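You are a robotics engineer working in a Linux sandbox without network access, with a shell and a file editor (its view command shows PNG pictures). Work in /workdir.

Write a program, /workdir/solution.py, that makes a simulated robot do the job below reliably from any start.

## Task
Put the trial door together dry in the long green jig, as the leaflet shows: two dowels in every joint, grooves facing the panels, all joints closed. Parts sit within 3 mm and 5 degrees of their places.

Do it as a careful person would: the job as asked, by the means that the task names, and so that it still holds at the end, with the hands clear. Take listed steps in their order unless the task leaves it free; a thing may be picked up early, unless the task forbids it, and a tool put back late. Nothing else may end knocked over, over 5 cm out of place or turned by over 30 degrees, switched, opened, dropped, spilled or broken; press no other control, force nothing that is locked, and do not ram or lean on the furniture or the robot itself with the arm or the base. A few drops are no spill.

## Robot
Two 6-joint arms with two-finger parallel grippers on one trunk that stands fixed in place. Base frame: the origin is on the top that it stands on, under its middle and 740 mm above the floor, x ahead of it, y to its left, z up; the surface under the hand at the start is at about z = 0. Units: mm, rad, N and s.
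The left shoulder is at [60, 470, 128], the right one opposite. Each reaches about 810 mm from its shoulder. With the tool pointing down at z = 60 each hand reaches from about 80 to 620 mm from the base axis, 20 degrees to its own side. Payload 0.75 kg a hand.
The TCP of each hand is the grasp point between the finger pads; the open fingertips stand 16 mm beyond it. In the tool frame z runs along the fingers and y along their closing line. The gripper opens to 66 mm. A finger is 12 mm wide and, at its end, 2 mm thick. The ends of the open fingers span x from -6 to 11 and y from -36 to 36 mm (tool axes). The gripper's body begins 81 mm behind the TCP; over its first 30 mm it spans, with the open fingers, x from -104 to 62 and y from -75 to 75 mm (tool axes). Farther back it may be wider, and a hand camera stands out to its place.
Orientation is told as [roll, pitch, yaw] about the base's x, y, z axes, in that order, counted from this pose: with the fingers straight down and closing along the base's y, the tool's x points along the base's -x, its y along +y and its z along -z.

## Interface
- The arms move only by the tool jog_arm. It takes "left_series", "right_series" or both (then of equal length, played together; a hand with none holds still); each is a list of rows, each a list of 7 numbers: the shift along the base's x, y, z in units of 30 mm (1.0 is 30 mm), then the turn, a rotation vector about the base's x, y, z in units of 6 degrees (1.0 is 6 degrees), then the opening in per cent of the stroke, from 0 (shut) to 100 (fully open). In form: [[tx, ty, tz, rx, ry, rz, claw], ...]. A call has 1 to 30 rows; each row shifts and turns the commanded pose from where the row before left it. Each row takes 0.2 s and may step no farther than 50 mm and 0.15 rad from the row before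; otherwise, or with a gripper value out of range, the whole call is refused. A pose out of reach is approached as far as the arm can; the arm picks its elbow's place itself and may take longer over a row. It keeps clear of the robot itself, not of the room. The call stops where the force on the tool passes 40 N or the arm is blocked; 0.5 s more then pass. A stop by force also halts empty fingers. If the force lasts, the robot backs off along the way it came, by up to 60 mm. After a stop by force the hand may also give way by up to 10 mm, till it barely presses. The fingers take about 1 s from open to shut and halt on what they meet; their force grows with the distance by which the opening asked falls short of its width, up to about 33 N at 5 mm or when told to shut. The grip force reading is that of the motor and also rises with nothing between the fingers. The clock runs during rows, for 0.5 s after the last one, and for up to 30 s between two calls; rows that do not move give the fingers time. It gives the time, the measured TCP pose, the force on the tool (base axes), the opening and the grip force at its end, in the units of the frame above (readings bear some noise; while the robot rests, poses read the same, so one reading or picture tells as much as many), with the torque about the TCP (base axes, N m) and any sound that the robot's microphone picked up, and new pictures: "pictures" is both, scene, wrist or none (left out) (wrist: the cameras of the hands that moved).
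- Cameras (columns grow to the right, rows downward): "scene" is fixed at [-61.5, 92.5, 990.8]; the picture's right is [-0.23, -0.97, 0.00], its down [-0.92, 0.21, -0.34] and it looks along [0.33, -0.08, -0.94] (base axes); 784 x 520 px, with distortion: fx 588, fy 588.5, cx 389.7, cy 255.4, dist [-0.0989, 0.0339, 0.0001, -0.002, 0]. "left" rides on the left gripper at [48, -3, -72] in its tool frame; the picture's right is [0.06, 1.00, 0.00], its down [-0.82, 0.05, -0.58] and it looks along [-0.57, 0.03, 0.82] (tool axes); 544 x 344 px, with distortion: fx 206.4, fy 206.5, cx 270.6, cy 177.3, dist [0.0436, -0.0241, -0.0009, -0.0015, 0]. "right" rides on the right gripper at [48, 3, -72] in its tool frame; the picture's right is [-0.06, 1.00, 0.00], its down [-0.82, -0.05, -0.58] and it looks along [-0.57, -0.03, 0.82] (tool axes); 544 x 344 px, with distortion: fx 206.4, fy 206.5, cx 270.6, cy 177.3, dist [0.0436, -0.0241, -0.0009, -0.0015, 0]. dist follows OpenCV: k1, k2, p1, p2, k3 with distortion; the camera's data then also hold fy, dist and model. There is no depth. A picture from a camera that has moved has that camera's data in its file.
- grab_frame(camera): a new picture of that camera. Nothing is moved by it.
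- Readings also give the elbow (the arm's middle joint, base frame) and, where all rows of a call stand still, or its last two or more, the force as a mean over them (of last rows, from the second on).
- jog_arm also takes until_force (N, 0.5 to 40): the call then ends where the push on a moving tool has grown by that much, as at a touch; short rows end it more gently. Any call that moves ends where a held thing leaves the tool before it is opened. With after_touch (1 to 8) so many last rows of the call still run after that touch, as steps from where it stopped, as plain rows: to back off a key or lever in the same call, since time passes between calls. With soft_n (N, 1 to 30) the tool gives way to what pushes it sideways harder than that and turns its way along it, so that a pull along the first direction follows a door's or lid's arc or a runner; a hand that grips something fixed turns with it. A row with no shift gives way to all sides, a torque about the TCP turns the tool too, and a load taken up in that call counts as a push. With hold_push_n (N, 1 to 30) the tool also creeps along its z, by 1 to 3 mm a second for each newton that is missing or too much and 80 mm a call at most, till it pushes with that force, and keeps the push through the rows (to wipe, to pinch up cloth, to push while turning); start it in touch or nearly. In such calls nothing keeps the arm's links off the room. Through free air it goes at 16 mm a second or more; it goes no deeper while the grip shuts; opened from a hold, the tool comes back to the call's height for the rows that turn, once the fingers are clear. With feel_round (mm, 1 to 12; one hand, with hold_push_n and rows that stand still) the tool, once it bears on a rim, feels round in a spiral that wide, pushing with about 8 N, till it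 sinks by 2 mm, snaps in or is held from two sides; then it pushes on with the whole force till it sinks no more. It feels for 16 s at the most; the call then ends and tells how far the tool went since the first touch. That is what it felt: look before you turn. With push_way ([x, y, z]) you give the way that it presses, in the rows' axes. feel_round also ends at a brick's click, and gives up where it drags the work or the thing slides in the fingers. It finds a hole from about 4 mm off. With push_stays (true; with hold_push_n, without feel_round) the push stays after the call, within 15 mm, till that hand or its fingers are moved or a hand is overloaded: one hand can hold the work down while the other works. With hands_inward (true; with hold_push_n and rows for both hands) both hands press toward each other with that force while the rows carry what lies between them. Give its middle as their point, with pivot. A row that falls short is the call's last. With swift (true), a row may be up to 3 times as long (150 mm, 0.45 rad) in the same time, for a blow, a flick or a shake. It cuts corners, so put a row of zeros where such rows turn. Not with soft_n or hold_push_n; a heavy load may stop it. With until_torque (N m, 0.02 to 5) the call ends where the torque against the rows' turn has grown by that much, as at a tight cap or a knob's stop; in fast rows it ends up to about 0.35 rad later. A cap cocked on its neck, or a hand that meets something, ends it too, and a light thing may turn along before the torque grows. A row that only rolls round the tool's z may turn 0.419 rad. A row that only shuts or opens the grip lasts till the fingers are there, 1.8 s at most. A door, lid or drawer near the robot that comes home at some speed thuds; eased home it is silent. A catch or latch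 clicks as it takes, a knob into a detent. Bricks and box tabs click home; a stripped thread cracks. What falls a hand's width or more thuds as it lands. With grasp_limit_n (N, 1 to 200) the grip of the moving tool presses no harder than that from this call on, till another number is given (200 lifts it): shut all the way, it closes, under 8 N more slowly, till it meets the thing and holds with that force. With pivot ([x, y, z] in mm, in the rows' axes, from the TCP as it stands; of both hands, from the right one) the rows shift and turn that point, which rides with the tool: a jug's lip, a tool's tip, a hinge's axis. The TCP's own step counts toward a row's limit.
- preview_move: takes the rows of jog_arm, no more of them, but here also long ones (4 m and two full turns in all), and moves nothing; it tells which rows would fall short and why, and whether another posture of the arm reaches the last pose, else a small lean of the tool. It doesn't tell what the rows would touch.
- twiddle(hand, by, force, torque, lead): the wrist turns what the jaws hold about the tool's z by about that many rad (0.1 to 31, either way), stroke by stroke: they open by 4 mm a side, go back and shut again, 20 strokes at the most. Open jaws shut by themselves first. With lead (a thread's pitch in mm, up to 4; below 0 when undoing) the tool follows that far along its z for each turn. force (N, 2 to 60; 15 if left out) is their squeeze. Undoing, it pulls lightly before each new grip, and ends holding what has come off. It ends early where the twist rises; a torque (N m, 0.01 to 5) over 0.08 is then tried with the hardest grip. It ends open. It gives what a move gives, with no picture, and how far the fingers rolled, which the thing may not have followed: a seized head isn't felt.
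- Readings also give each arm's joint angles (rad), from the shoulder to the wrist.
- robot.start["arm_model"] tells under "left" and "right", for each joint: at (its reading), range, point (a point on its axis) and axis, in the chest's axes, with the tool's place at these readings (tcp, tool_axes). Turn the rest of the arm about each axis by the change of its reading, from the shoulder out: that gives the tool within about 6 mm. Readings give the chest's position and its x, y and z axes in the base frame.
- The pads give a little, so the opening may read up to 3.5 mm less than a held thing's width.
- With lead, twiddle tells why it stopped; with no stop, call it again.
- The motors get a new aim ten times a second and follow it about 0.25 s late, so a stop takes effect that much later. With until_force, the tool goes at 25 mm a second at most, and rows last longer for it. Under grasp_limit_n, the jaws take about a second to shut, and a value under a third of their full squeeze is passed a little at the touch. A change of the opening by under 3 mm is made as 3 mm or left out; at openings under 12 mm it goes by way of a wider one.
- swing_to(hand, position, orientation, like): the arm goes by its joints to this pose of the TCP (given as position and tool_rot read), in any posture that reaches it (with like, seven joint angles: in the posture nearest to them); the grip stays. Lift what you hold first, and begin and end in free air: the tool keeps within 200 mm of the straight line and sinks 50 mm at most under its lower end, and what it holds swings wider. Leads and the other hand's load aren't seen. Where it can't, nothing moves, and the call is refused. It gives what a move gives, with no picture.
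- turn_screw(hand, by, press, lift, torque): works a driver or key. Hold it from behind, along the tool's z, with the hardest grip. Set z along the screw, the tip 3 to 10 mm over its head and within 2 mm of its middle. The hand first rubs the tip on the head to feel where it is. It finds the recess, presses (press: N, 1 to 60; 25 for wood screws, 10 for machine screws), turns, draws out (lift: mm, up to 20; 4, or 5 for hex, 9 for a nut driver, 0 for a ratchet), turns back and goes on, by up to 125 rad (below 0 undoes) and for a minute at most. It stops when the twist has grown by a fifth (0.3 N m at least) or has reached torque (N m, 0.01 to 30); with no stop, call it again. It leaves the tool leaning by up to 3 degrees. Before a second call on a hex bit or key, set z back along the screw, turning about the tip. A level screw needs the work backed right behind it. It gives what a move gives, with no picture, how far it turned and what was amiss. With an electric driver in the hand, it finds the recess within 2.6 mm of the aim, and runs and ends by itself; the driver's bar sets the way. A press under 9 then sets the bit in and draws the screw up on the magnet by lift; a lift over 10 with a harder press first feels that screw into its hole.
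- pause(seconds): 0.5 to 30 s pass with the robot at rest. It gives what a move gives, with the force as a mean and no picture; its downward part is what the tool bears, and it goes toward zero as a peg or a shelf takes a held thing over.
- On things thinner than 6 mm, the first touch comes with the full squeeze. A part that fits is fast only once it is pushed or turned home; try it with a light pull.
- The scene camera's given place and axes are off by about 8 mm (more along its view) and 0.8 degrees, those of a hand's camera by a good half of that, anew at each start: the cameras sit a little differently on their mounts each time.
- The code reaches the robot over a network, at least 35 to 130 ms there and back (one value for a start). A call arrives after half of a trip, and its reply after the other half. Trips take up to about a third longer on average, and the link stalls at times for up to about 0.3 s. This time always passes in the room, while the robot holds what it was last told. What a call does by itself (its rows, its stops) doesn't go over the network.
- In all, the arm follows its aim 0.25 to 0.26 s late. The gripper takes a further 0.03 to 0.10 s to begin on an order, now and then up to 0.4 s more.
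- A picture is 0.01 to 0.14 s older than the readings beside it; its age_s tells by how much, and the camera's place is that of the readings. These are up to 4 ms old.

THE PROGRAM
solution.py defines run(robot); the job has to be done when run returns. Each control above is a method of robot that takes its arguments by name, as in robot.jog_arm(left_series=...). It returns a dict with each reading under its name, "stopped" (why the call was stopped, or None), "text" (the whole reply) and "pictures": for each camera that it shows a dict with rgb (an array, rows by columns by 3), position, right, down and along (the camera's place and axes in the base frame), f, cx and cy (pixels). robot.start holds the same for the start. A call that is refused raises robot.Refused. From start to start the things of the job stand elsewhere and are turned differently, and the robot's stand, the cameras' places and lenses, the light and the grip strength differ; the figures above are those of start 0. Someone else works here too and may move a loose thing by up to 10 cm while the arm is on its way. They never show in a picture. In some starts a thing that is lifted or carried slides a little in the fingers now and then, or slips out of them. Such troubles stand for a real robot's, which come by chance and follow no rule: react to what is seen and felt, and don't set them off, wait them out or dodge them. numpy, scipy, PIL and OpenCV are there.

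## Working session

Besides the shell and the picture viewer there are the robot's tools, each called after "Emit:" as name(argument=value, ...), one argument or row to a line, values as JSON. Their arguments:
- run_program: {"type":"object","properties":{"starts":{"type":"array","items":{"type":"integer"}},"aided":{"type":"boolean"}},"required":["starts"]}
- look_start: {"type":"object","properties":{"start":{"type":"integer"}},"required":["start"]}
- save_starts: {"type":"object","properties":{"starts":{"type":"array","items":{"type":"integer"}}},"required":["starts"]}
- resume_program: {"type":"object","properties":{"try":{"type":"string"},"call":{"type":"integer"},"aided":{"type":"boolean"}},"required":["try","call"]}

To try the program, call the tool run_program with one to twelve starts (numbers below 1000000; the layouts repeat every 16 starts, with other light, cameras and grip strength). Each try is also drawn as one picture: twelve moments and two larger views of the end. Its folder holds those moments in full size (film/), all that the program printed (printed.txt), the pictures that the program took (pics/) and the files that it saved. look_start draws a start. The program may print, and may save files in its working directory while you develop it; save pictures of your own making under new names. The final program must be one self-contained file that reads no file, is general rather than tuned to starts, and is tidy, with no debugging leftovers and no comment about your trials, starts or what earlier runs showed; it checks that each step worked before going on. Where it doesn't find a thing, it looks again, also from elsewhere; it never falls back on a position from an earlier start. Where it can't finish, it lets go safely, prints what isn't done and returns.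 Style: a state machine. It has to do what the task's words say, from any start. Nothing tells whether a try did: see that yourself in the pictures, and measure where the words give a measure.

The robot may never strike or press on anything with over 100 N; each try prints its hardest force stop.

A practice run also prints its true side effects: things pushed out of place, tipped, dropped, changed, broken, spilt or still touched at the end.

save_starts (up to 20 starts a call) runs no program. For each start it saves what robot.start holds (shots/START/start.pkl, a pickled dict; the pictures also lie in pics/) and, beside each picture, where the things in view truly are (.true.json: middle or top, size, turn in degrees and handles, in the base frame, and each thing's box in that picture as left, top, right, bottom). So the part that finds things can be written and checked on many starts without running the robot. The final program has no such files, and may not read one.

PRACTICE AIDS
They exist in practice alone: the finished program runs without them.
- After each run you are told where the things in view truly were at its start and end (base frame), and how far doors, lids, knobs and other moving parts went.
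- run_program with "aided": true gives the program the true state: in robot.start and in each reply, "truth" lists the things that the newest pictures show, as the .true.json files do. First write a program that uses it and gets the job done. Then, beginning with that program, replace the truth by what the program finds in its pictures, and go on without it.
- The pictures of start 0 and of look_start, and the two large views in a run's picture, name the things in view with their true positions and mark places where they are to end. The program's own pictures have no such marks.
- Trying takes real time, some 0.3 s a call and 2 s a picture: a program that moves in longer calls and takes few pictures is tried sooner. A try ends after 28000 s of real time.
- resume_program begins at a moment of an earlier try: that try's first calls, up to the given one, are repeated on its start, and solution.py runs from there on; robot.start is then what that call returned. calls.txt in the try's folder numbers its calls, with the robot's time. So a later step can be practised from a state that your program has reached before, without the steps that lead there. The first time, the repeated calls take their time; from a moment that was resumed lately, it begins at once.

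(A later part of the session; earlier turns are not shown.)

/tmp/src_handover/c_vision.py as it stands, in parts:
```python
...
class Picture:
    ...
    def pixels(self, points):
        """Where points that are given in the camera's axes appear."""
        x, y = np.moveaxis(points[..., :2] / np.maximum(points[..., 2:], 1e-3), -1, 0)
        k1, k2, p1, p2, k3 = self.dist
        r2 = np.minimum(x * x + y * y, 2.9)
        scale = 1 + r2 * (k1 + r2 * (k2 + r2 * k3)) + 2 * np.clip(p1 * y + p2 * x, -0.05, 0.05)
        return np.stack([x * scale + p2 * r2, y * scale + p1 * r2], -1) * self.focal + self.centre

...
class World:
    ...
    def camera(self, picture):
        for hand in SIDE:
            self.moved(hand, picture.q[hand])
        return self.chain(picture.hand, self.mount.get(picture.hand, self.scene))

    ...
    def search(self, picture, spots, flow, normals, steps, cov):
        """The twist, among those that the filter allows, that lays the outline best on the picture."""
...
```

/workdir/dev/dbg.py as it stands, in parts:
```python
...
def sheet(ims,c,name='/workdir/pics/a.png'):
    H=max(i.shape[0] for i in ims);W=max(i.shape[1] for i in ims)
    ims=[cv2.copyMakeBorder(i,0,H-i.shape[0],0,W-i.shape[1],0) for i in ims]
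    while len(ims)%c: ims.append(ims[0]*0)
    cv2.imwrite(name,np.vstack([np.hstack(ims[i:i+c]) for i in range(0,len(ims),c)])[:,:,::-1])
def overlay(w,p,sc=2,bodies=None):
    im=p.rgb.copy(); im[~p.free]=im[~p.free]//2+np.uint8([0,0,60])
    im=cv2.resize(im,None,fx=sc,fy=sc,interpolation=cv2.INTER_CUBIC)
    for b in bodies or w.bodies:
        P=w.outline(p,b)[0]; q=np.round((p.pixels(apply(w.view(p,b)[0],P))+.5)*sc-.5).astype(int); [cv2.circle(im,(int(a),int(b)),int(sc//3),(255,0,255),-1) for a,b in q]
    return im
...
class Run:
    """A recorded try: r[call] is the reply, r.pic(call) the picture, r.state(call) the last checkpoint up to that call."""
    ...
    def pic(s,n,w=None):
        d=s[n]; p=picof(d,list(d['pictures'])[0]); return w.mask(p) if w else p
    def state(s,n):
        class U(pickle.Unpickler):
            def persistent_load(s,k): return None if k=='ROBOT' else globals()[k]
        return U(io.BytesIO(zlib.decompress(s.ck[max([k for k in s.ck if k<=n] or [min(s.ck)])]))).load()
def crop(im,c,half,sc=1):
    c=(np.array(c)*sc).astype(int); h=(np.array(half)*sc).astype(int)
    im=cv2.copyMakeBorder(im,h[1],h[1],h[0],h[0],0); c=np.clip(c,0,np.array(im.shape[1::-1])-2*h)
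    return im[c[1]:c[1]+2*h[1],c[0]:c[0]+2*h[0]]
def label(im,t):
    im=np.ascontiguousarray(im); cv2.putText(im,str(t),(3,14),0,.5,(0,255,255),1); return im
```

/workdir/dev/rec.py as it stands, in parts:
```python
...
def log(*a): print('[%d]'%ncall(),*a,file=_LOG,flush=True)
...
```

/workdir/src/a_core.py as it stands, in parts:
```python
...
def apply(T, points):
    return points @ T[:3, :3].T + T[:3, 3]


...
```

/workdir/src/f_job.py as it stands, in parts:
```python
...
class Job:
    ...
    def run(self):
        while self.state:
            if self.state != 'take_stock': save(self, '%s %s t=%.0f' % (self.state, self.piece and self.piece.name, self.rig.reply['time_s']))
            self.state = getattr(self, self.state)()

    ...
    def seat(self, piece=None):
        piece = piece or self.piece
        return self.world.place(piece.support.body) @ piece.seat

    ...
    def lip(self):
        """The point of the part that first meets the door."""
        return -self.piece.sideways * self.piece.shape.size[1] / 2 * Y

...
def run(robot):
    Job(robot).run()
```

Emit:
run_program(
  starts=[0,1,2,3,4,5,6,7],
)

```text
start 0: the program ran to its end; ended at 71 s after 39 calls; force stops 0; side effects: door stile is still touched; picture: runs/019_start0/film.png
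truly, at the start (base frame, mm): 
truly, at the end (base frame, mm): white door stile middle [388.0, 157.0, 74.0], turned 8.0 degrees; white door stile middle [366.0, -248.0, 27.0], turned 0.0 degrees; white end rail middle [265.0, 335.0, 96.0], turned -90.0 degrees; white middle rail middle [340.0, 335.0, 96.0], turned -90.0 degrees; white end rail middle [415.0, 335.0, 96.0], turned 90.0 degrees; green door panel middle [350.0, -315.0, 101.0], turned 0.0 degrees; green door panel middle [350.0, -375.0, 101.0], turned 0.0 degrees; fluted dowel middle [220.0, 154.0, 26.0], turned -90.0 degrees; fluted dowel middle [220.0, 126.0, 26.0], turned -90.0 degrees; fluted dowel middle [220.0, 98.0, 26.0], turned -90.0 degrees; fluted dowel middle [220.0, 70.0, 26.0], turned -90.0 degrees; fluted dowel middle [220.0, 42.0, 26.0], turned -90.0 degrees; fluted dowel middle [220.0, 14.0, 26.0], turned -90.0 degrees; fluted dowel middle [220.0, -14.0, 26.0], turned -90.0 degrees; fluted dowel middle [220.0, -42.0, 26.0], turned -90.0 degrees; fluted dowel middle [220.0, -70.0, 26.0], turned -90.0 degrees
state carry bottom rail done 0
^^^^^^^^^^^^^^^^^^^^^^^^^^^^^^^^^^^^^^^^^^^^^^^^^^
  File "solution.py", line 989, in go
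    self.move({hand: waypoints}, **options)
    ~~~~~~~~~^^^^^^^^^^^^^^^^^^^^^^^^^^^^^^
  File "solution.py", line 977, in move
    raise Stopped("a move was cut short")
<run_path>.Stopped: a move was cut short

start 1: the program ran to its end; ended at 1877 s after 1189 calls; force stops 0; side effects: none; picture: runs/019_start1/film.png
truly, at the start (base frame, mm): 
truly, at the end (base frame, mm): white door stile middle [320.0, 49.0, 33.0], turned 90.0 degrees; white door stile middle [204.0, 159.0, 25.0], turned -101.0 degrees; white end rail middle [257.0, 83.0, 6.0], turned 0.0 degrees; white middle rail middle [145.0, 108.0, 6.0], turned -9.0 degrees; white end rail middle [450.0, -20.0, 40.0], turned 178.0 degrees; green door panel middle [421.0, -15.0, 22.0], turned -92.0 degrees; green door panel middle [420.0, 127.0, 22.0], turned 90.0 degrees; fluted dowel middle [320.0, 37.0, 52.0], turned -180.0 degrees; fluted dowel middle [320.0, 54.0, 64.0], turned -69.0 degrees; fluted dowel middle [242.0, 211.0, 3.0], turned 152.0 degrees; fluted dowel middle [262.0, 205.0, 3.0], turned -106.0 degrees; fluted dowel middle [270.0, 127.0, 15.0], turned -125.0 degrees; fluted dowel middle [291.0, 119.0, 13.0], turned -169.0 degrees; fluted dowel middle [180.0, -84.0, 3.0], turned -123.0 degrees; fluted dowel middle [242.0, -86.0, 3.0], turned 155.0 degrees; fluted dowel middle [377.0, -87.0, 62.0], turned 169.0 degrees
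state None None done 19

start 2: the program ran to its end; ended at 1188 s after 697 calls; force stops 0; side effects: door rail is still touched; picture: runs/019_start2/film.png
truly, at the start (base frame, mm): 
truly, at the end (base frame, mm): white door stile middle [320.0, 0.0, 33.0], turned -90.0 degrees; white door stile middle [366.0, -248.0, 27.0], turned 0.0 degrees; white end rail middle [315.0, 152.0, 168.0], turned -90.0 degrees; white middle rail middle [424.0, -104.0, 6.0], turned 19.0 degrees; white end rail middle [169.0, -156.0, 6.0], turned 35.0 degrees; green door panel middle [139.0, -28.0, 26.0], turned -101.0 degrees; green door panel middle [420.0, 82.0, 22.0], turned 90.0 degrees; fluted dowel middle [320.0, 144.0, 56.0], turned -89.0 degrees; fluted dowel middle [319.0, 161.0, 65.0], turned -91.0 degrees; fluted dowel middle [386.0, -13.0, 3.0], turned -56.0 degrees; fluted dowel middle [319.0, -163.0, 56.0], turned -91.0 degrees; fluted dowel middle [320.0, -145.0, 56.0], turned -104.0 degrees; leaflet middle [634.0, 15.0, 133.0], turned -90.0 degrees
state slide left stile done 11
1.6, 1.3, 1, 1, 1, 1))
    ~~~~~~~~~~~^^^^^^^^^^^^^^^^^^^^^^^^^^^^^^^^^^^^^^^^^^^^^^^^^^^^^^^^^^^^^^^^^^^^^^^^^^^^^^^^^^^^^^^^^^^^^^^^^^^^^^^
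  File "solution.py", line 1328, in settle
    raise Trouble("the part cannot be brought into line")
<run_path>.Trouble: the part cannot be brought into line

start 3: the program ran to its end; ended at 350 s after 241 calls; force stops 0; side effects: door dowel is still touched; picture: runs/019_start3/film.png
truly, at the start (base frame, mm): 
truly, at the end (base frame, mm): 
state align dowel under the muntin done 3
iece.sideways else 1))
    ~~~~~~~~~~~^^^^^^^^^^^^^^^^^^^^^^^^^^^^^^^^^^^^^^^^^^^^^^^^^^^^^^^^^^^^^^^^^^^^^^^^^^^^^^^^^^^^^^^^^^^^^^^^^^^^^^^
  File "solution.py", line 1328, in settle
    raise Trouble("the part cannot be brought into line")
<run_path>.Trouble: the part cannot be brought into line

start 4: the program ran to its end; ended at 120 s after 86 calls; force stops 0; side effects: none; picture: runs/019_start4/film.png
truly, at the start (base frame, mm): 
truly, at the end (base frame, mm): 
state grasp dowel under the left stile done 1
~~~~~~~~~~~~~~~~~~~~~~~^^
  File "solution.py", line 1292, in grasp
    self.close_on(hand, self.grip)
    ~~~~~~~~~~~~~^^^^^^^^^^^^^^^^^
  File "solution.py", line 1283, in close_on
    raise Trouble("the fingers did not close on the part")
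<run_path>.Trouble: the fingers did not close on the part

start 5: the program ran to its end; ended at 858 s after 530 calls; force stops 2, the hardest at 69 N; side effects: door mid rail is still touched; door panel is still touched; picture: runs/019_start5/film.png
truly, at the start (base frame, mm): 
truly, at the end (base frame, mm): 
state carry muntin done 9
^^^^^^^^^^^^^^^^^^^^^^^^^^^^^^^^^^^^^^^^^^^^^^^^^^
  File "solution.py", line 989, in go
    self.move({hand: waypoints}, **options)
    ~~~~~~~~~^^^^^^^^^^^^^^^^^^^^^^^^^^^^^^
  File "solution.py", line 977, in move
    raise Stopped("a move was cut short")
<run_path>.Stopped: a move was cut short

start 6: the program ran to its end; ended at 1863 s after 1140 calls; force stops 0; side effects: none; picture: runs/019_start6/film.png
truly, at the start (base frame, mm): 
truly, at the end (base frame, mm): white door stile middle [320.0, 49.0, 33.0], turned -90.0 degrees; white door stile middle [165.0, 14.0, 6.0], turned -90.0 degrees; white end rail middle [203.0, 218.0, 25.0], turned -118.0 degrees; white middle rail middle [336.0, 53.0, 144.0], turned 89.0 degrees; white end rail middle [337.0, -98.0, 147.0], turned 92.0 degrees; green door panel middle [336.0, -22.0, 145.0], turned -90.0 degrees; green door panel middle [337.0, 129.0, 143.0], turned 90.0 degrees; fluted dowel middle [258.0, 250.0, 3.0], turned 143.0 degrees; fluted dowel middle [267.0, 35.0, 8.0], turned 64.0 degrees; fluted dowel middle [268.0, 41.0, 8.0], turned -107.0 degrees; fluted dowel middle [246.0, -72.0, 3.0], turned 40.0 degrees; fluted dowel middle [258.0, -44.0, 3.0], turned -39.0 degrees; bored rail middle [355.0, -484.0, 26.0], turned -90.0 degrees; bored rail middle [296.0, -481.0, 26.0], turned -90.0 degrees; bored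 rail middle [414.0, -479.0, 26.0], turned -89.0 degrees; bored rail middle [237.0, -484.0, 26.0], turned -90.0 degrees
state None None done 19

start 7: the program ran to its end; ended at 86 s after 45 calls; force stops 0; side effects: none; picture: runs/019_start7/film.png
truly, at the start (base frame, mm): 
truly, at the end (base frame, mm): 
state carry bottom rail done 0
^^^^^^^^^^^^^^^^^^^^^^^^^^^^^^^^^^^^^^^^^^^^^^^^^^
  File "solution.py", line 989, in go
    self.move({hand: waypoints}, **options)
    ~~~~~~~~~^^^^^^^^^^^^^^^^^^^^^^^^^^^^^^
  File "solution.py", line 977, in move
    raise Stopped("a move was cut short")
<run_path>.Stopped: a move was cut short
```

```bash
cd /workdir
for s in 0 7 4; do echo == $s; dev/lg 019_start$s 1 210 | grep -v "^  File\|^    \|find" | tail -n +15 | tail -32; done
```

```text
== 0
[27]   look right 0.74/255 0.00/0
[29]   look 0.00/0 0.96/183 0.94/190 0.92/154
[31]   look 0.72/209 0.88/223 0.79/207 0.67/132
[31] bores [0.98 0.58] ends [[0.37, 1.0], [0.57, 0.99], [0.51, 0.32]]
[31] jig [323.5   2.7   0.4] [-0.05 -0.08  1.18] [array([-2.22, -0.83,  0.77,  3.4 ,  0.98,  0.23]), array([ 0.82, -0.1 ,  0.11, -0.3 , -2.84,  0.77])]
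[31] [ 24.  351.   42.3] [-99.8   0.1  -0.2] [ 0.04 -0.07  0.06]
[ 12. 346.  42.] [  46.4 -248.7    5.6] [-0.18  0.22 89.92]
[ 12. 346.  42.] [ 47.1 244.2   4.4] [-0.29 -0.11 90.12]
[ 12.    42.   180.05] [ 95.6 334.1   7.3] [ 0.01 -0.38 -0.27]
[ 12.    42.   180.05] [-55.6 334.4   7. ] [  -0.04    0.17 -179.93]
[ 12.    42.   180.05] [ 19.6 333.4   7.2] [  0.19   0.23 179.79]
[  5. 118. 188.] [  29.4 -317.3    4.7] [-0.13  1.22 89.92]
[  5. 118. 188.] [  30.  -317.     6.2] [-0.12  1.14 90.02]
[31] CHECKPOINT choose None t=54
[31]   grip left 13 0 0 1.8 54
[31]   grip left 13 0 6 4.2 63
[31]   grip left 13 -5 0 4.4 52
[31] CHECKPOINT reach bottom rail t=54
[33]   look left 0.88/199 0.00/0 0.94/433
[33] CHECKPOINT grasp bottom rail t=60
[34]   grasp off [-0.66  0.24  0.28]
[35]   width 11.3 33.1
[36]   lifted [ 0.5   0.26 35.47 -0.29  0.2   0.09] [ 0.6 -0.4 -6.2]
[38]   look left 0.89/201 0.00/0 0.91/430
[38]   held [ 0.21 -1.04  0.44 -0.15 -0.21 -0.11]
[38] CHECKPOINT carry bottom rail t=67
[39] STOP stopped in row 12 (left hand): the arm was blocked; the commanded pose is now the measured one
[39] Traceback (most recent call last):
<run_path>.Stopped: a move was cut short

[39] real 77.11749291419983
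== 7
[28]   look right 0.70/308 0.00/0
[30]   look 0.00/0 0.94/190 0.96/184 0.95/157
[32]   look 0.75/211 0.81/221 0.82/214 0.68/147
[32] bores [0.52 0.99] ends [[0.38, 1.0], [0.57, 0.98], [0.44, 0.4]]
[32] jig [319.8  99.1   0.4] [-0.18 -0.09 -0.02] [array([-1.11, -0.33,  0.31,  2.41,  0.28, -3.51]), array([-1.58, -0.05, -0.7 ,  2.64,  2.85,  4.6 ])]
[32] [ 24.  351.   42.3] [-99.8   0.3  -0.2] [ 0.09 -0.08  0.01]
[ 12. 346.  42.] [133.  -42.3   2.5] [-0.18 -1.44 10.47]
[ 12. 346.  42.] [  45.5 -247.9    6.5] [-0.24 -0.09 90.  ]
[ 12.    42.   180.05] [ 95.5 334.2   6.5] [-0.03 -0.29 -0.17]
[ 12.    42.   180.05] [-55.9 334.2   6.4] [   0.04    0.11 -179.92]
[ 12.    42.   180.05] [ 19.6 333.6   6.5] [  0.17   0.25 179.89]
[  5. 118. 188.] [  30.  -317.5    5.7] [-0.33  1.18 89.74]
[  5. 118. 188.] [  27.1 -365.3    7.3] [ 0.04 -1.57 88.37]
[32] CHECKPOINT choose None t=55
[32]   grip left 13 0 0 4.4 85
[32] CHECKPOINT reach bottom rail t=55
[37]   look left 1.00/180 0.00/0 0.94/457
[37] CHECKPOINT grasp bottom rail t=74
[38]   grasp off [ 0.99  1.23 -1.23]
[39]   grasp off [-1.11  0.87 -4.44]
[40]   grasp off [-1.05  0.4  -2.23]
[41]   width 11.2 33.2
[42]   lifted [-0.23  0.72 32.01  0.45  0.23 -0.11] [-9.7 12.3 -3.9]
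[44]   look left 1.00/194 0.00/0 0.76/413
[44]   held [ 0.12 -1.07  1.32 -0.34 -0.13 -0.02]
[44] CHECKPOINT carry bottom rail t=82
[45] STOP stopped in row 9 (left hand): the held thing left the tool; the commanded pose is now the measured one
[45] Traceback (most recent call last):
<run_path>.Stopped: a move was cut short

[45] real 86.14619255065918
== 4
[65] CHECKPOINT lower bottom rail t=98
[66]   lower 0.0 [ 0.75 -1.33 24.6   0.5   0.18 -0.09] [-0.9  2.7  1.1]
[67]   lower 0.0 [-0.31 -1.34 20.96  0.69  0.61  0.08] [-1.6  3.9 -0.5]
[68]   lower 0.0 [-0.08  1.71 15.25  1.71  0.67  0.02] [-3.1  6.4 -1. ]
[69]   lower 0.0 [-0.06 -0.05 10.27  0.15 -0.07  0.08] [  7.3 -11.   -0.4]
[70]   lower 0.0 [-0.33 -1.18  5.85  0.01  0.04  0.05] [ 1.4 -2.4  2.4]
[71]   lower 0.0 [-0.14 -0.37  3.11  0.22  0.03  0.01] [ 0.8 -2.1  1.8]
[72]   lower 0.0 [ 0.12 -0.61 -0.29  0.34  0.05  0.07] [-2.7  1.9  1.3]
[73]   look right 0.96/361 0.72/43 0.00/0
[74]   look left 0.91/264 1.00/89 0.67/343
[74]   lowered [ 0.51 -0.69 -0.05 -0.08 -0.02  0.04]
[74] CHECKPOINT release bottom rail t=106
[76]   opened [ 0.69 -0.48 -0.91  0.07 -0.11 -0.08] [-2.86  4.61  1.29]
[78]   look right 0.98/370 0.73/44 0.00/0
[79]   look left 0.90/378 1.00/106 0.78/288
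[79]   released bottom rail [ 0.02 -0.18  0.51  0.04  0.01 -0.01]
[79] CHECKPOINT check bottom rail t=110
[80]   look right 0.98/363 0.75/44 0.88/8
[81]   look left 0.90/377 1.00/107 0.78/280
[81]   RESULT bottom rail [ 0.04 -0.46  0.22 -0.02  0.02 -0.03]
[81] CHECKPOINT choose bottom rail t=110
[81]   grip left 9 0 0 10.7 92
[81] CHECKPOINT reach dowel under the left stile t=110
[83]   look left 0.82/273 0.68/221 0.21/29
[83] CHECKPOINT grasp dowel under the left stile t=115
[84]   grasp off [-0.6  -0.91  2.39]
[85]   grasp off [0.85 0.46 0.13]
[86]   width 0.0 18.6
[86] Traceback (most recent call last):
<run_path>.Trouble: the fingers did not close on the part

[86] real 123.45953869819641
```

View /workdir/runs/019_start4/film.png

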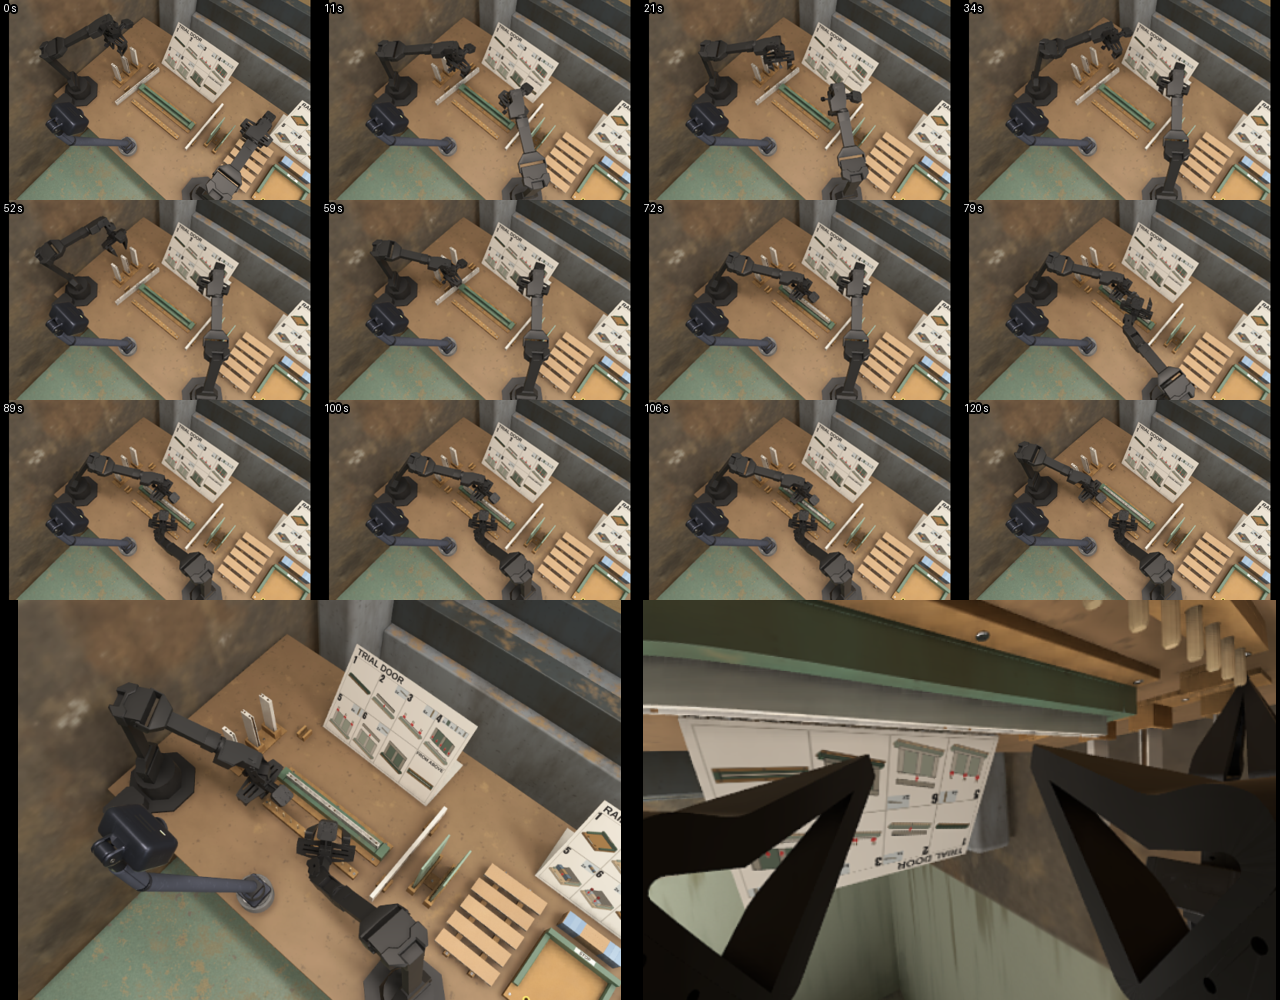

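```bash
cd /workdir && python3 - <<'E'
import cv2,glob,numpy as np
ims=[]
for s,i in ((0,-1),(7,-2),(7,-1),(3,-1)):
    f=sorted(glob.glob(f'runs/019_start{s}/film/*.png'))[i]; im=cv2.imread(f); ims.append(im); print(f,im.shape)
cv2.imwrite('pics/a.png',np.vstack([np.hstack(ims[i:i+2]) for i in (0,2)]))
E
```

```text
runs/019_start0/film/11_71s.png (400, 640, 3)
runs/019_start7/film/10_82s.png (400, 640, 3)
runs/019_start7/film/11_86s.png (400, 640, 3)
runs/019_start3/film/11_350s.png (400, 640, 3)
```

View /workdir/pics/a.png

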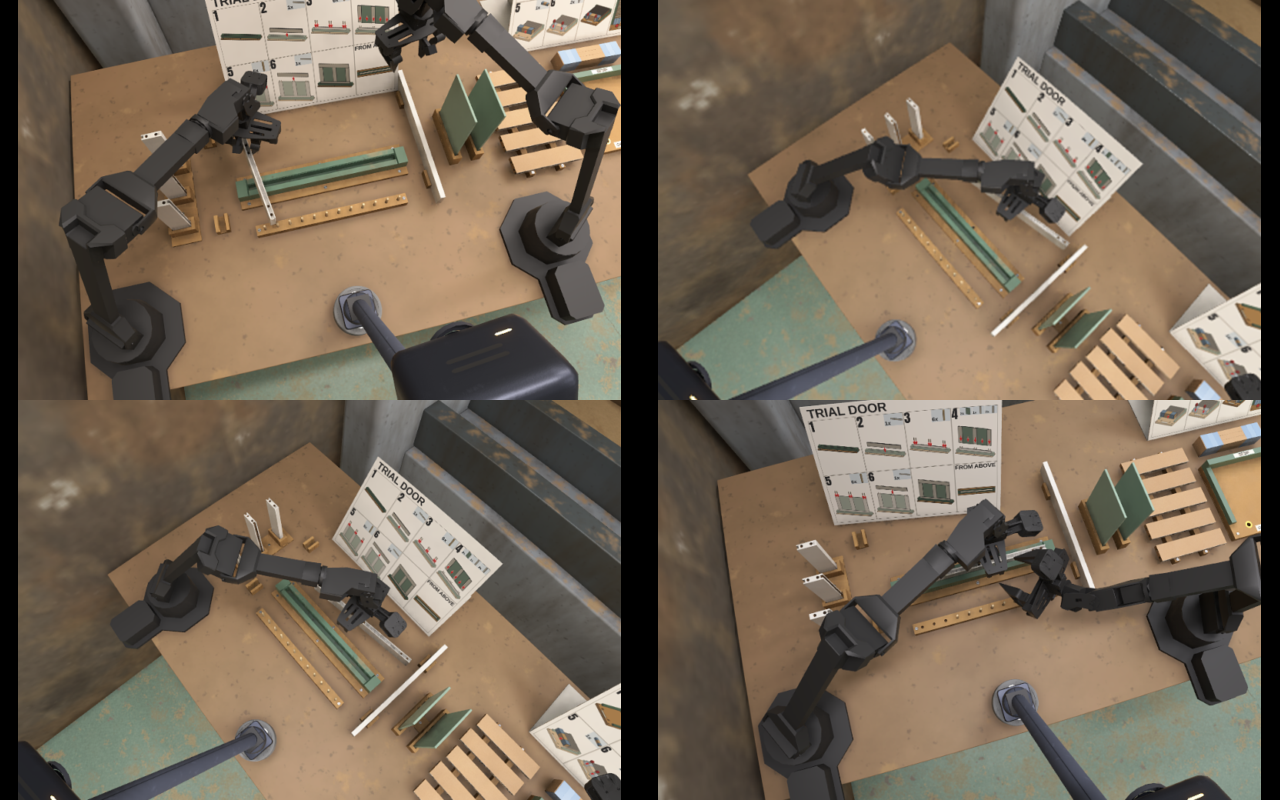

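```bash
cd /workdir && for s in 1 2 3 4 5 6; do echo == $s; grep -A9 "\] jig" runs/019_start$s/log.txt | cut -c1-170 | sed -n '1,2p;8,9p'; grep "RESULT\|STOP" runs/019_start$s/log.txt | cut -c1-150 | head -13; done
```

```text
== 1
[32] jig [321.3  48.3  -0.5] [-0.03  0.24 -0.58] [array([ 1.65,  0.73, -0.68, -3.38, -1.26, -1.28]), array([ 0.86,  1.02, -0.93, -3.74,  1.54, -1.74])]
[32] [ 24.  351.   42.3] [-99.9   0.1  -0.1] [ 0.   -0.39  0.02]
[  5. 118. 188.] [  31.2 -318.1    5.8] [-0.09  1.19 89.93]
[  5. 118. 188.] [  31.3 -368.4    6.7] [-0.52 -1.97 88.5 ]
[86]   RESULT bottom rail [-0.06  0.38  0.4  -0.01 -0.12 -0.01]
[132]   RESULT dowel under the left stile [-0.04 -0.03  0.91  0.05 -0.07  0.  ]
[181]   RESULT dowel under the left stile [ 0.09 -0.11  0.86  0.07  0.14  0.  ]
[241]   RESULT dowel under the muntin [ 0.01  0.02  0.   -0.01 -0.   -0.  ]
[286]   RESULT dowel under the muntin [-0.11  0.01  7.33  0.    0.02  0.  ]
[349]   RESULT dowel under the right stile [ 0.37  0.27  0.59 -0.15  0.44 -0.  ]
[398]   RESULT dowel under the right stile [ 0.16  0.26 -0.91 -0.15  0.19 -0.  ]
[456]   RESULT right stile [0. 0. 0. 0. 0. 0.]
[523]   RESULT right panel [ 0.11 -0.43 -3.52  0.06  0.25  0.04]
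[596]   RESULT muntin [0. 0. 0. 0. 0. 0.]
[664]   RESULT left panel [-0.01  1.64  0.49 -0.03  0.01  0.09]
[737]   RESULT left stile [0. 0. 0. 0. 0. 0.]
[794]   RESULT dowel in the left stile [-0.08  0.03 -0.15 -0.02 -0.14 -0.  ]
== 2
[32] jig [316.   -5.5  -0.6] [-0.05  0.09 -0.93] [array([ 0.5 , -0.08, -0.06,  0.98, -0.92,  1.36]), array([-0.25,  0.31, -0.2 , -2.73,  3.8 ,  2.7 ])]
[32] [ 24.  351.   42.3] [-99.8   0.2  -0.3] [ 0.02 -0.33  0.05]
[  5. 118. 188.] [  30.7 -317.6    5.8] [-0.13  1.13 89.93]
[  5. 118. 188.] [  31.  -374.2    8.6] [-0.23 -0.5  89.32]
[69]   RESULT bottom rail [-0.1   0.15  0.09 -0.08 -0.22  0.02]
[128]   RESULT dowel under the left stile [-0.22  0.02  0.74 -0.   -0.35  0.  ]
[172]   RESULT dowel under the left stile [ 0.02 -0.22  9.31  0.12  0.03  0.  ]
[219]   RESULT dowel under the muntin [ 0.06  0.    3.05  0.01  0.18 -0.  ]
[266]   RESULT dowel under the muntin [0. 0. 0. 0. 0. 0.]
[310]   RESULT dowel under the right stile [ 0.08  0.09 -0.54 -0.04  0.08 -0.  ]
[365]   RESULT dowel under the right stile [ 0.32  0.17 -0.56 -0.1   0.41 -0.  ]
[437]   RESULT right stile [0. 0. 0. 0. 0. 0.]
[481]   RESULT right panel [-0.42 -0.31  8.66 -0.19  0.14  0.07]
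[538]   RESULT muntin [0. 0. 0. 0. 0. 0.]
[633]   RESULT left panel [0.12 3.34 1.29 0.3  0.88 0.31]
== 3
[32] jig [315.8   1.8  -0.4] [-0.14  0.25  0.72] [array([-0.58,  0.44, -0.29, -0.57,  3.23, -3.49]), array([ 1.7 ,  0.4 , -0.42, -2.95, -0.12, -3.83])]
[32] [ 24.  351.   42.3] [-99.9   0.   -0.2] [-0.   -0.34  0.04]
[  5. 118. 188.] [  30.  -318.3    5.7] [-0.13  1.16 90.01]
[  5. 118. 188.] [  30.6 -372.7    6.8] [-0.38 -0.94 88.9 ]
[85]   RESULT bottom rail [-0.02 -0.46 -0.   -0.19 -0.16 -0.01]
[136]   RESULT dowel under the left stile [-0.1  -0.03 10.9   0.06 -0.16  0.  ]
[183]   RESULT dowel under the left stile [-0.11 -0.09  0.95  0.05 -0.15  0.  ]
== 4
[31] jig [325.8  -2.5  -0.7] [-0.18 -0.07  0.11] [array([-1.31,  0.  , -0.21,  3.74, -1.09, -3.52]), array([ 0.17, -0.19,  0.14, -1.24, -1.29,  3.5 ])]
[31] [ 24.  351.   42.3] [-99.9  28.   -0.1] [0.15 0.01 0.04]
[  5. 118. 188.] [  30.  -315.8    5.4] [-0.28  1.03 89.82]
[  5. 118. 188.] [  30.6 -384.1    7.7] [  0.15   0.1  102.2 ]
[81]   RESULT bottom rail [ 0.04 -0.46  0.22 -0.02  0.02 -0.03]
== 5
[31] jig [320.9  53.1  -0.2] [-0.08  0.12  0.43] [array([ 0.24,  0.44, -0.67, -2.33,  1.57, -2.56]), array([ 0.91, -0.11,  0.4 , -0.93, -2.44,  1.88])]
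[31] [ 24.  351.   42.3] [-100.    -0.1   -0.2] [ 0.09 -0.22  0.08]
[  5. 118. 188.] [  30.  -318.4    3.9] [-0.24  1.27 89.95]
[  5. 118. 188.] [  30.2 -366.8    7.6] [-0.26 -2.78 86.21]
[74]   RESULT bottom rail [ 0.1  -1.18 -0.07 -0.1   0.16 -0.02]
[141]   RESULT dowel under the left stile [ 0.02 -0.14  0.99  0.08 -0.01  0.  ]
[187]   RESULT dowel under the left stile [ 0.1  -0.1   0.79  0.06  0.15  0.  ]
[235] STOP stopped in row 4 (left hand): the force on the tool passed its limit at 69 N (the readings are from after the stop); the commanded pose is 
[238]   RESULT dowel under the muntin [-0.16 -0.02 13.15  0.03  0.03  0.  ]
[309]   RESULT dowel under the muntin [-0.03 -0.01  2.29  0.02  0.05  0.  ]
[354]   RESULT dowel under the right stile [ 0.3   0.21 -0.46 -0.11  0.39 -0.  ]
[401]   RESULT dowel under the right stile [ 0.21 -0.06  1.15  0.03  0.31  0.  ]
[458]   RESULT right stile [0. 0. 0. 0. 0. 0.]
[515]   RESULT right panel [ 0.14  2.99 -2.63 -0.05  0.2   0.01]
[530] STOP stopped in row 17 (right hand): the force on the tool passed its limit at 40 N (the readings are from after the stop); the commanded pose i
== 6
[31] jig [317.6  47.7  -0.9] [-0.16  0.11 -0.2 ] [array([-0.65,  0.05,  0.03,  1.99,  0.58, -3.56]), array([-0.68, -0.11,  0.13,  0.86,  1.59,  0.2 ])]
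[31] [ 24.  351.   42.3] [-99.9   0.1   0. ] [ 0.04 -0.16  0.04]
[  5. 118. 188.] [  29.5 -316.5    5.5] [-0.14  1.22 89.88]
[  5. 118. 188.] [  28.9 -369.4    7. ] [-0.09 -0.97 88.38]
[74]   RESULT bottom rail [ 0.11 -0.76  0.19 -0.01  0.11 -0.04]
[117]   RESULT dowel under the left stile [ 0.09 -0.06  0.82  0.03  0.15 -0.  ]
[175]   RESULT dowel under the left stile [-0.   -0.04  0.64  0.04  0.02 -0.  ]
[238]   RESULT dowel under the muntin [ 0.15  0.03 -0.51 -0.    0.3  -0.  ]
[285]   RESULT dowel under the muntin [-0.   -0.   -0.22  0.    0.   -0.  ]
[336]   RESULT dowel under the right stile [-0.22  0.01  1.41 -0.   -0.22  0.  ]
[384]   RESULT dowel under the right stile [ 0.04  0.06  1.14 -0.05  0.11 -0.  ]
[440]   RESULT right stile [-0.07 -0.01  6.83  0.    0.    0.  ]
[496]   RESULT right panel [-0.12 -1.35  1.71 -0.54  0.51 -0.16]
[561]   RESULT muntin [-0.15  0.04  0.59  0.26 -0.03 -0.01]
[624]   RESULT left panel [-0.12  1.78  0.88 -0.23 -0.26 -0.07]
[701]   RESULT left stile [0. 0. 0. 0. 0. 0.]
[747]   RESULT dowel in the left stile [-0.03  0.01 -0.09 -0.   -0.   -0.  ]
```

```bash
cd /workdir && cat > dev/lr <<'E'
#!/bin/bash
# lr run from to [width]: log lines between two calls
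grep -v 'CHECKPOINT $' /workdir/runs/$1/log.txt | sed 's/np.float64//g; s/CHECKPOINT/##/; s/  */ /g' | awk -v a=$2 -v b=$3 -F'[][]' '/^\[[0-9]+\]/{n=$2} n>=a && n<=b' | cut -c1-${4:-170}
E
chmod +x dev/lr; dev/lr 019_start2 219 266; echo; dev/lr 019_start2 140 172
```

```text
[219] look left 0.88/230 0.99/102 0.94/98 0.78/27
[219] RESULT dowel under the muntin [ 0.06 0. 3.05 0.01 0.18 -0. ]
[219] ## choose dowel under the muntin t=382
[219] grip left 9 0 0 10.7 56
[219] ## reach dowel under the muntin t=382
[224] look left 0.98/215 0.94/227 0.82/28
[224] ## grasp dowel under the muntin t=408
[225] grasp off [-1.7 -1.59 0.59]
[226] grasp off [-0.89 -0.07 -0.92]
[227] width 4.6 33.0
[228] lifted [-0.17 0.8 36.01 0.09 -0.02 -0.19] [-0.6 0.6 -4.9]
[230] look left 1.00/178 0.94/144 0.91/264 0.89/19
[230] held [ 0.1 -0.93 0.47 -0.84 -0.09 0. ]
[230] ## carry dowel under the muntin t=417
[231] watch right 180 45 72 12
[235] look right 0.97/220 0.68/44 0.98/251 0.40/40
[236] look left 0.92/325 0.99/102 0.91/236 0.92/13
[236] held [ 0.02 -0.78 0.43 -0.71 -0.01 -0. ]
[236] ## align dowel under the muntin t=435
[237] nudge [ 1.65 -1.82 2.95 -0.18 0.12 0.05]
[238] nudge [ 0.28 -1.24 2.13 -0.03 0.62 0.05]
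[239] nudge [-1. 0.83 -1.32 0.8 1.12 0.07]
[240] nudge [-0.28 0.24 -1.58 0.71 0.89 0.01]
[241] look right 0.95/209 0.63/51 0.99/253 0.94/36
[242] look left 0.94/248 1.00/97 0.87/187 0.93/14
[242] align [-0.24 0.42 -1.06 0.69 1.08 0.01]
[242] ## lower dowel under the muntin t=441
[243] lower 0.0 [ 0.41 0.38 13.69 1.01 1.07 -0.03] [-7.5 11.3 -2.3]
[244] lower 0.0 [ 0.33 0.52 12.81 1.12 1.16 0.26] [-6.5 13.4 1.6]
[245] lower 4.0 [ 0.3 -1.51 12.57 0.9 1.43 0.48] [-2.5 4. 10. ]
[246] lower 8.0 [-0.26 0.7 9.43 1.71 1.69 -0.03] [ 3.2 -5.1 16.2]
[247] look right 0.91/209 0.66/50 0.99/255 0.81/27
[248] look left 0.89/240 1.00/93 0.86/201 0.50/12
[248] lowered [-0.33 1.24 9.19 2.2 1.91 -0.07]
[248] ## release dowel under the muntin t=452
[250] opened [-0.04 1.4 9.13 2.24 1.77 -0.16] [ 1.35 -2.29 1.46]
[252] look right 0.96/213 0.64/50 0.98/256 0.40/58
[253] look left 0.88/325 1.00/107 0.91/245 0.81/32
[253] released dowel under the muntin [-0.11 0.01 10.02 0. 0.2 -0. ]
[253] ## press dowel under the muntin t=458
[256] look left 0.92/237 0.98/99 0.99/83 0.74/31
[258] press left 0 [ 0.11 0.01 10.33] [ 0.53 0.43 11.76]
[259] press 4.0 [-3.37 -1.41 11.65] [ 0.6 -0.5 -0.7]
[260] press 9.0 [ 2.19 0.14 10.19] [-2. 4.6 10.5]
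[261] press 14.0 [-4.66 -0.29 7.54] [ 3.6 -5. 2.1]
[262] press 14.0 [-3.58 -2.74 -7.06] [-3.2 -0.6 8.6]
[263] eased [-3.13 -2.45 -5.98] [-1.2 -2.8 2.4]
[264] ## check dowel under the muntin t=483
[265] look right 0.97/214 0.62/48 0.98/259 0.49/41
[266] look left 0.94/241 1.00/102 0.97/94 0.33/27
[266] RESULT dowel under the muntin [0. 0. 0. 0. 0. 0.]
[266] ## choose dowel under the muntin t=483
[266] grip right 9 0 0 10.7 96
[266] ## reach dowel under the right stile t=483

[141] look right 0.92/127 0.00/0 0.98/241 0.95/43
[142] look left 0.82/293 0.96/77 0.76/177 1.00/9
[142] held [ 0.01 -0.73 0.67 -0.65 0.01 -0. ]
[142] ## align dowel under the left stile t=240
[143] nudge [ 1.91 -0.51 0.28 0.32 0.06 -0.07]
[144] nudge [ 0.64 -0.98 0.14 0.16 0.44 -0.04]
[145] nudge [-0.29 -0.07 0.32 0.34 0.61 -0.03]
[146] look right 0.92/133 0.00/0 0.98/244 0.90/42
[147] look left 0.86/269 0.99/83 0.72/163 1.00/15
[147] align [-0.19 0.12 0. 0.42 0.68 0.05]
[147] ## lower dowel under the left stile t=244
[148] lower 0.0 [-0.21 0.35 15.81 0.81 0.96 0.05] [-2. 3.3 0.8]
[149] lower 0.0 [ 0.86 -1.65 13.38 0.52 0.79 0.05] [-3.3 2.1 3.1]
[150] lower 0.0 [-0.08 -1.11 13.18 0.8 0.96 -0.07] [-3.9 2.6 4.3]
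[151] lower 4.0 [ 0.1 -0.77 12.98 1. 0.95 0.26] [-2.6 0.9 9.7]
[152] lower 8.0 [ 0.52 -0.79 12.83 1.06 0.77 -0.15] [-1. 0. 14.4]
[153] look right 0.93/129 0.00/0 0.98/241 0.77/35
[154] look left 0.89/256 1.00/81 0.72/167 0.92/13
[154] lowered [ 0.1 -1.32 13.07 0.84 0.81 -0.15]
[154] ## release dowel under the left stile t=256
[156] opened [-0.63 -1.71 13.06 0.77 0.98 -0.13] [-0.58 0.17 0.06]
[158] look right 0.91/129 0.00/0 0.98/241 0.57/63
[159] look left 0.87/367 1.00/73 0.79/179 0.73/22
[159] released dowel under the left stile [ 0.17 -0.42 13.33 0.19 0.37 0. ]
[159] ## press dowel under the left stile t=261
[162] look left 0.83/275 0.98/84 0.69/32 0.71/24
[163] press left 0 [ 0.28 -0.65 13.38] [ 0.05 -0.14 15.21]
[164] press 4.0 [-1.45 -0.2 14.13] [ 1.9 -1.9 0.2]
[165] press 9.0 [ 0.67 0.06 12.35] [-4.3 5.9 8.5]
[166] press 14.0 [-1.82 -0.12 11.79] [ 2.7 -2.7 6.8]
[167] press 19.0 [-0.29 -0.56 11.55] [-3.8 5.3 18.1]
[168] press 24.0 [ 0.63 -1.08 10.39] [ 2.1 -2.6 27.3]
[169] eased [ 0.33 -1.22 10.3 ] [ 1. -4. 12.4]
[170] ## check dowel under the left stile t=289
[171] look right 0.94/128 0.00/0 0.98/241 0.51/59
[172] look left 0.85/257 0.93/89 0.78/32 0.78/27
[172] RESULT dowel under the left stile [ 0.02 -0.22 9.31 0.12 0.03 0. ]
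[172] ## choose dowel under the left stile t=289
[172] grip left 9 0 0 10.7 46
[172] grip left 9 0 3 10.6 52
[172] ## reach dowel under the muntin t=289
```

```bash
cd /workdir && cat > dev/dow.py <<'E'
import re,sys,glob
for f in sorted(glob.glob('/workdir/runs/%s*/log.txt'%sys.argv[1])):
    print(f.split('/')[-2]); line=''; on=False
    for l in open(f):
        if 'CHECKPOINT lower' in l:
            on=sys.argv[2] in l; line=l.split(']')[0][1:]+' '
        if not on: continue
        v=[list(map(float,x.split())) for x in re.findall(r'\[([-\d. ]+)\]',l.split(']',1)[1])] if ']' in l else []
        m=re.search(r'  (lower|press) (\d+)\.0',l)
        if m: line+='%s%.0f(%.0f) '%('' if m[1]=='lower' else '',v[0][2],v[1][2])
        if 'released' in l: line+='| '
        if 'RESULT' in l: print('  ',line,'=> %.1f'%v[0][2]); on=False
E
python3 dev/dow.py 019 "dowel under"; python3 dev/dow.py 017 "dowel under"; dev/lr 019_start5 228 238
```

```text
019_start0
019_start1
   104 16(-1) 13(1) 13(8) 11(10) 7(9) | 14(7) 12(9) 12(11) 8(14) 8(13) 1(17) 1(18)  => 0.9
   153 16(-0) 12(4) 12(7) 11(10) 7(12) | 14(6) 12(8) 10(8) 3(16) 2(13) 1(24)  => 0.9
   216 18(1) 14(-1) 12(5) 11(8) 8(14) | 13(0) 12(12) 11(2) -16(1)  => 0.0
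   259 15(-2) 12(3) 12(6) 11(9) 7(11) | 9(18) 9(16) 9(20) 8(24) 7(27)  => 7.3
   321 18(2) 15(2) 12(1) 12(7) 11(10) 7(11) | 12(2) 10(7) 10(3) 3(9) 2(6) 1(16) 1(18)  => 0.6
   369 17(1) 13(1) 12(3) 10(14) 6(12) | 11(-2) 0(-1) -3(4) -3(1) -3(0) -3(3) -3(3)  => -0.9
019_start2
   101 17(0) 13(2) 13(5) 12(9) 12(13) | 13(1) 13(12) 13(11) 8(15) 8(13) 2(19) 2(20)  => 0.7
   147 16(1) 13(3) 13(4) 13(10) 13(14) | 14(0) 12(8) 12(7) 12(18) 10(27)  => 9.3
   192 14(-3) 12(6) 12(9) 10(11) | 12(0) 9(12) 9(3) 2(15) 2(12) 2(16) 2(24)  => 3.0
   242 14(-2) 13(2) 13(10) 9(16) | 12(-1) 10(10) 8(2) -7(9)  => 0.0
   283 17(2) 13(0) 12(7) 11(10) 6(8) | 8(0) 7(11) 2(10) 1(15) 1(26) 1(28) 1(32)  => -0.5
   338 15(2) 12(4) 12(9) 12(13) 10(13) | 12(3) 7(4) 6(2) 2(10) 2(13) 1(22) 1(30)  => -0.6
019_start3
   111 14(0) 12(6) 12(12) 12(15) | 14(3) 13(11) 13(9) 11(18) 11(16)  => 10.9
   155 14(-1) 12(5) 11(11) 9(15) | 11(3) 7(8) 4(15) 2(12) 1(19) 1(14) 1(23)  => 0.9
019_start4
019_start5
   114 16(2) 13(5) 13(5) 12(12) 9(13) | 11(2) 10(14) 10(10) 1(14) 1(18) 1(28)  => 1.0
   159 17(-0) 13(-2) 12(6) 10(9) 8(10) 7(4) 3(11) | 4(13) 1(13) 1(15) 1(20) 1(26) 1(29)  => 0.8
   215 15(1) 12(5) 12(11) 12(9) 10(13) | 12(-1)  => 13.2
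   281 15(-0) 12(5) 12(4) 11(9) 11(5) | 13(1) 9(13) 8(8) 1(13) 1(13) 1(19) 1(20)  => 2.3
   327 17(-0) 15(1) 15(3) 12(5) 11(13) 7(10) | 2(8) 2(8) 1(13) 1(16) 2(20) 1(24)  => -0.5
   372 17(1) 13(1) 12(5) 11(8) 8(12) | 10(-2) 6(8) 5(1) 2(14) 1(12) 2(19) 2(23)  => 1.1
019_start6
   90 17(-0) 14(-2) 13(5) 12(9) 7(10) | 6(3) 3(-1) 2(11) 2(14) 2(18) 2(21) 2(24)  => 0.8
   146 16(-1) 12(0) 12(8) 11(12) 11(3) | 14(4) 14(9) 13(10) 9(15) 9(13) 1(14) 1(21)  => 0.6
   211 16(2) 14(2) 11(6) 10(11) 8(13) | 12(3) 11(11) 11(10) 6(17) 6(15) 1(23) 1(18)  => -0.5
   259 16(1) 13(0) 13(4) 12(8) 9(12) | 14(0) 2(3) 2(8) 1(15) 1(20) 1(21)  => -0.2
   310 18(2) 13(-0) 12(2) 11(8) 8(10) | 11(13) 11(16) 11(17) 11(11) 2(18) 2(20)  => 1.4
   356 15(3) 12(6) 12(6) 11(10) 8(12) | 11(13) 8(12) 4(9) 1(15) 1(17) 1(23) 2(25) 1(25)  => 1.1
019_start7
017_start7
   288 14(3) 14(11) 13(13) 13(14) | 14(10) 10(10) 6(8) 4(14) 2(20) 2(17) 2(28) 2(31)  => 1.5
   331 15(2) 13(12) 13(16) 11(9) 10(17) | 11(11) 11(9) 10(13) 2(14) 2(17) 2(28)  => -0.3
[230] look left 0.93/221 0.98/98 0.93/167 0.92/24
[233] press left 0 [ 0.27 -0.26 13.12] [-0.09 0.11 14.12]
[234] press 4.0 [ 0.45 1.42 12.5 ] [ 3.4 -2.7 -0.7]
[235] STOP stopped in row 4 (left hand): the force on the tool passed its limit at 69 N (the readings are from after the stop); the commanded pose is now the mea
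[235] eased [-8.91 -3.59 6.62] [-2.3 -2.8 6. ]
[236] ## check dowel under the muntin t=356
[237] look right 0.97/234 0.70/60 0.98/242 0.18/62
[238] look left 0.95/223 0.98/104 0.94/151 0.82/34
[238] RESULT dowel under the muntin [-0.16 -0.02 13.15 0.03 0.03 0. ]
[238] ## choose dowel under the muntin t=356
[238] grip left 9 0 0 10.7 74
[238] ## reach dowel under the muntin t=356
```

```bash
cd /workdir && cat > dev/z.py <<'E'
"""z.py cols scale half run:call[o][@z] ...: crops round the present seat (o = overlay)"""
exec(open('/workdir/dev/dbg.py').read())
ims=[]; sc=float(sys.argv[2]); half=int(sys.argv[3]); R={}
for a in sys.argv[4:]:
    if ':' in a: name,a=a.split(':')
    a,*z=a.split('@'); r=R.setdefault(name,None) or Run(name); R[name]=r
    n=int(a.rstrip('o')); j=r.state(n); w=j.world; p=r.pic(n,w)
    im=overlay(w,p,sc) if a.endswith('o') else cv2.resize(p.rgb,None,fx=sc,fy=sc,interpolation=cv2.INTER_CUBIC)
    cam=w.camera(p)[0]; pt=np.array([0,0,float(z[0]) if z else 25.])+j.lip()
    c=p.pixels(apply(inv(cam)@j.seat(),pt)); im=crop(im,c,(half,half),sc)
    if cam[2,1]>0: im=im[::-1,::-1]
    ims.append(label(im,name[-1]+':'+str(n)))
sheet(ims,int(sys.argv[1]))
E
python3 dev/z.py 4 4 45 019_start5:226 227 237 238 019_start2:252 253 265 266 158 159 171 172
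```

```text
(no output)
```

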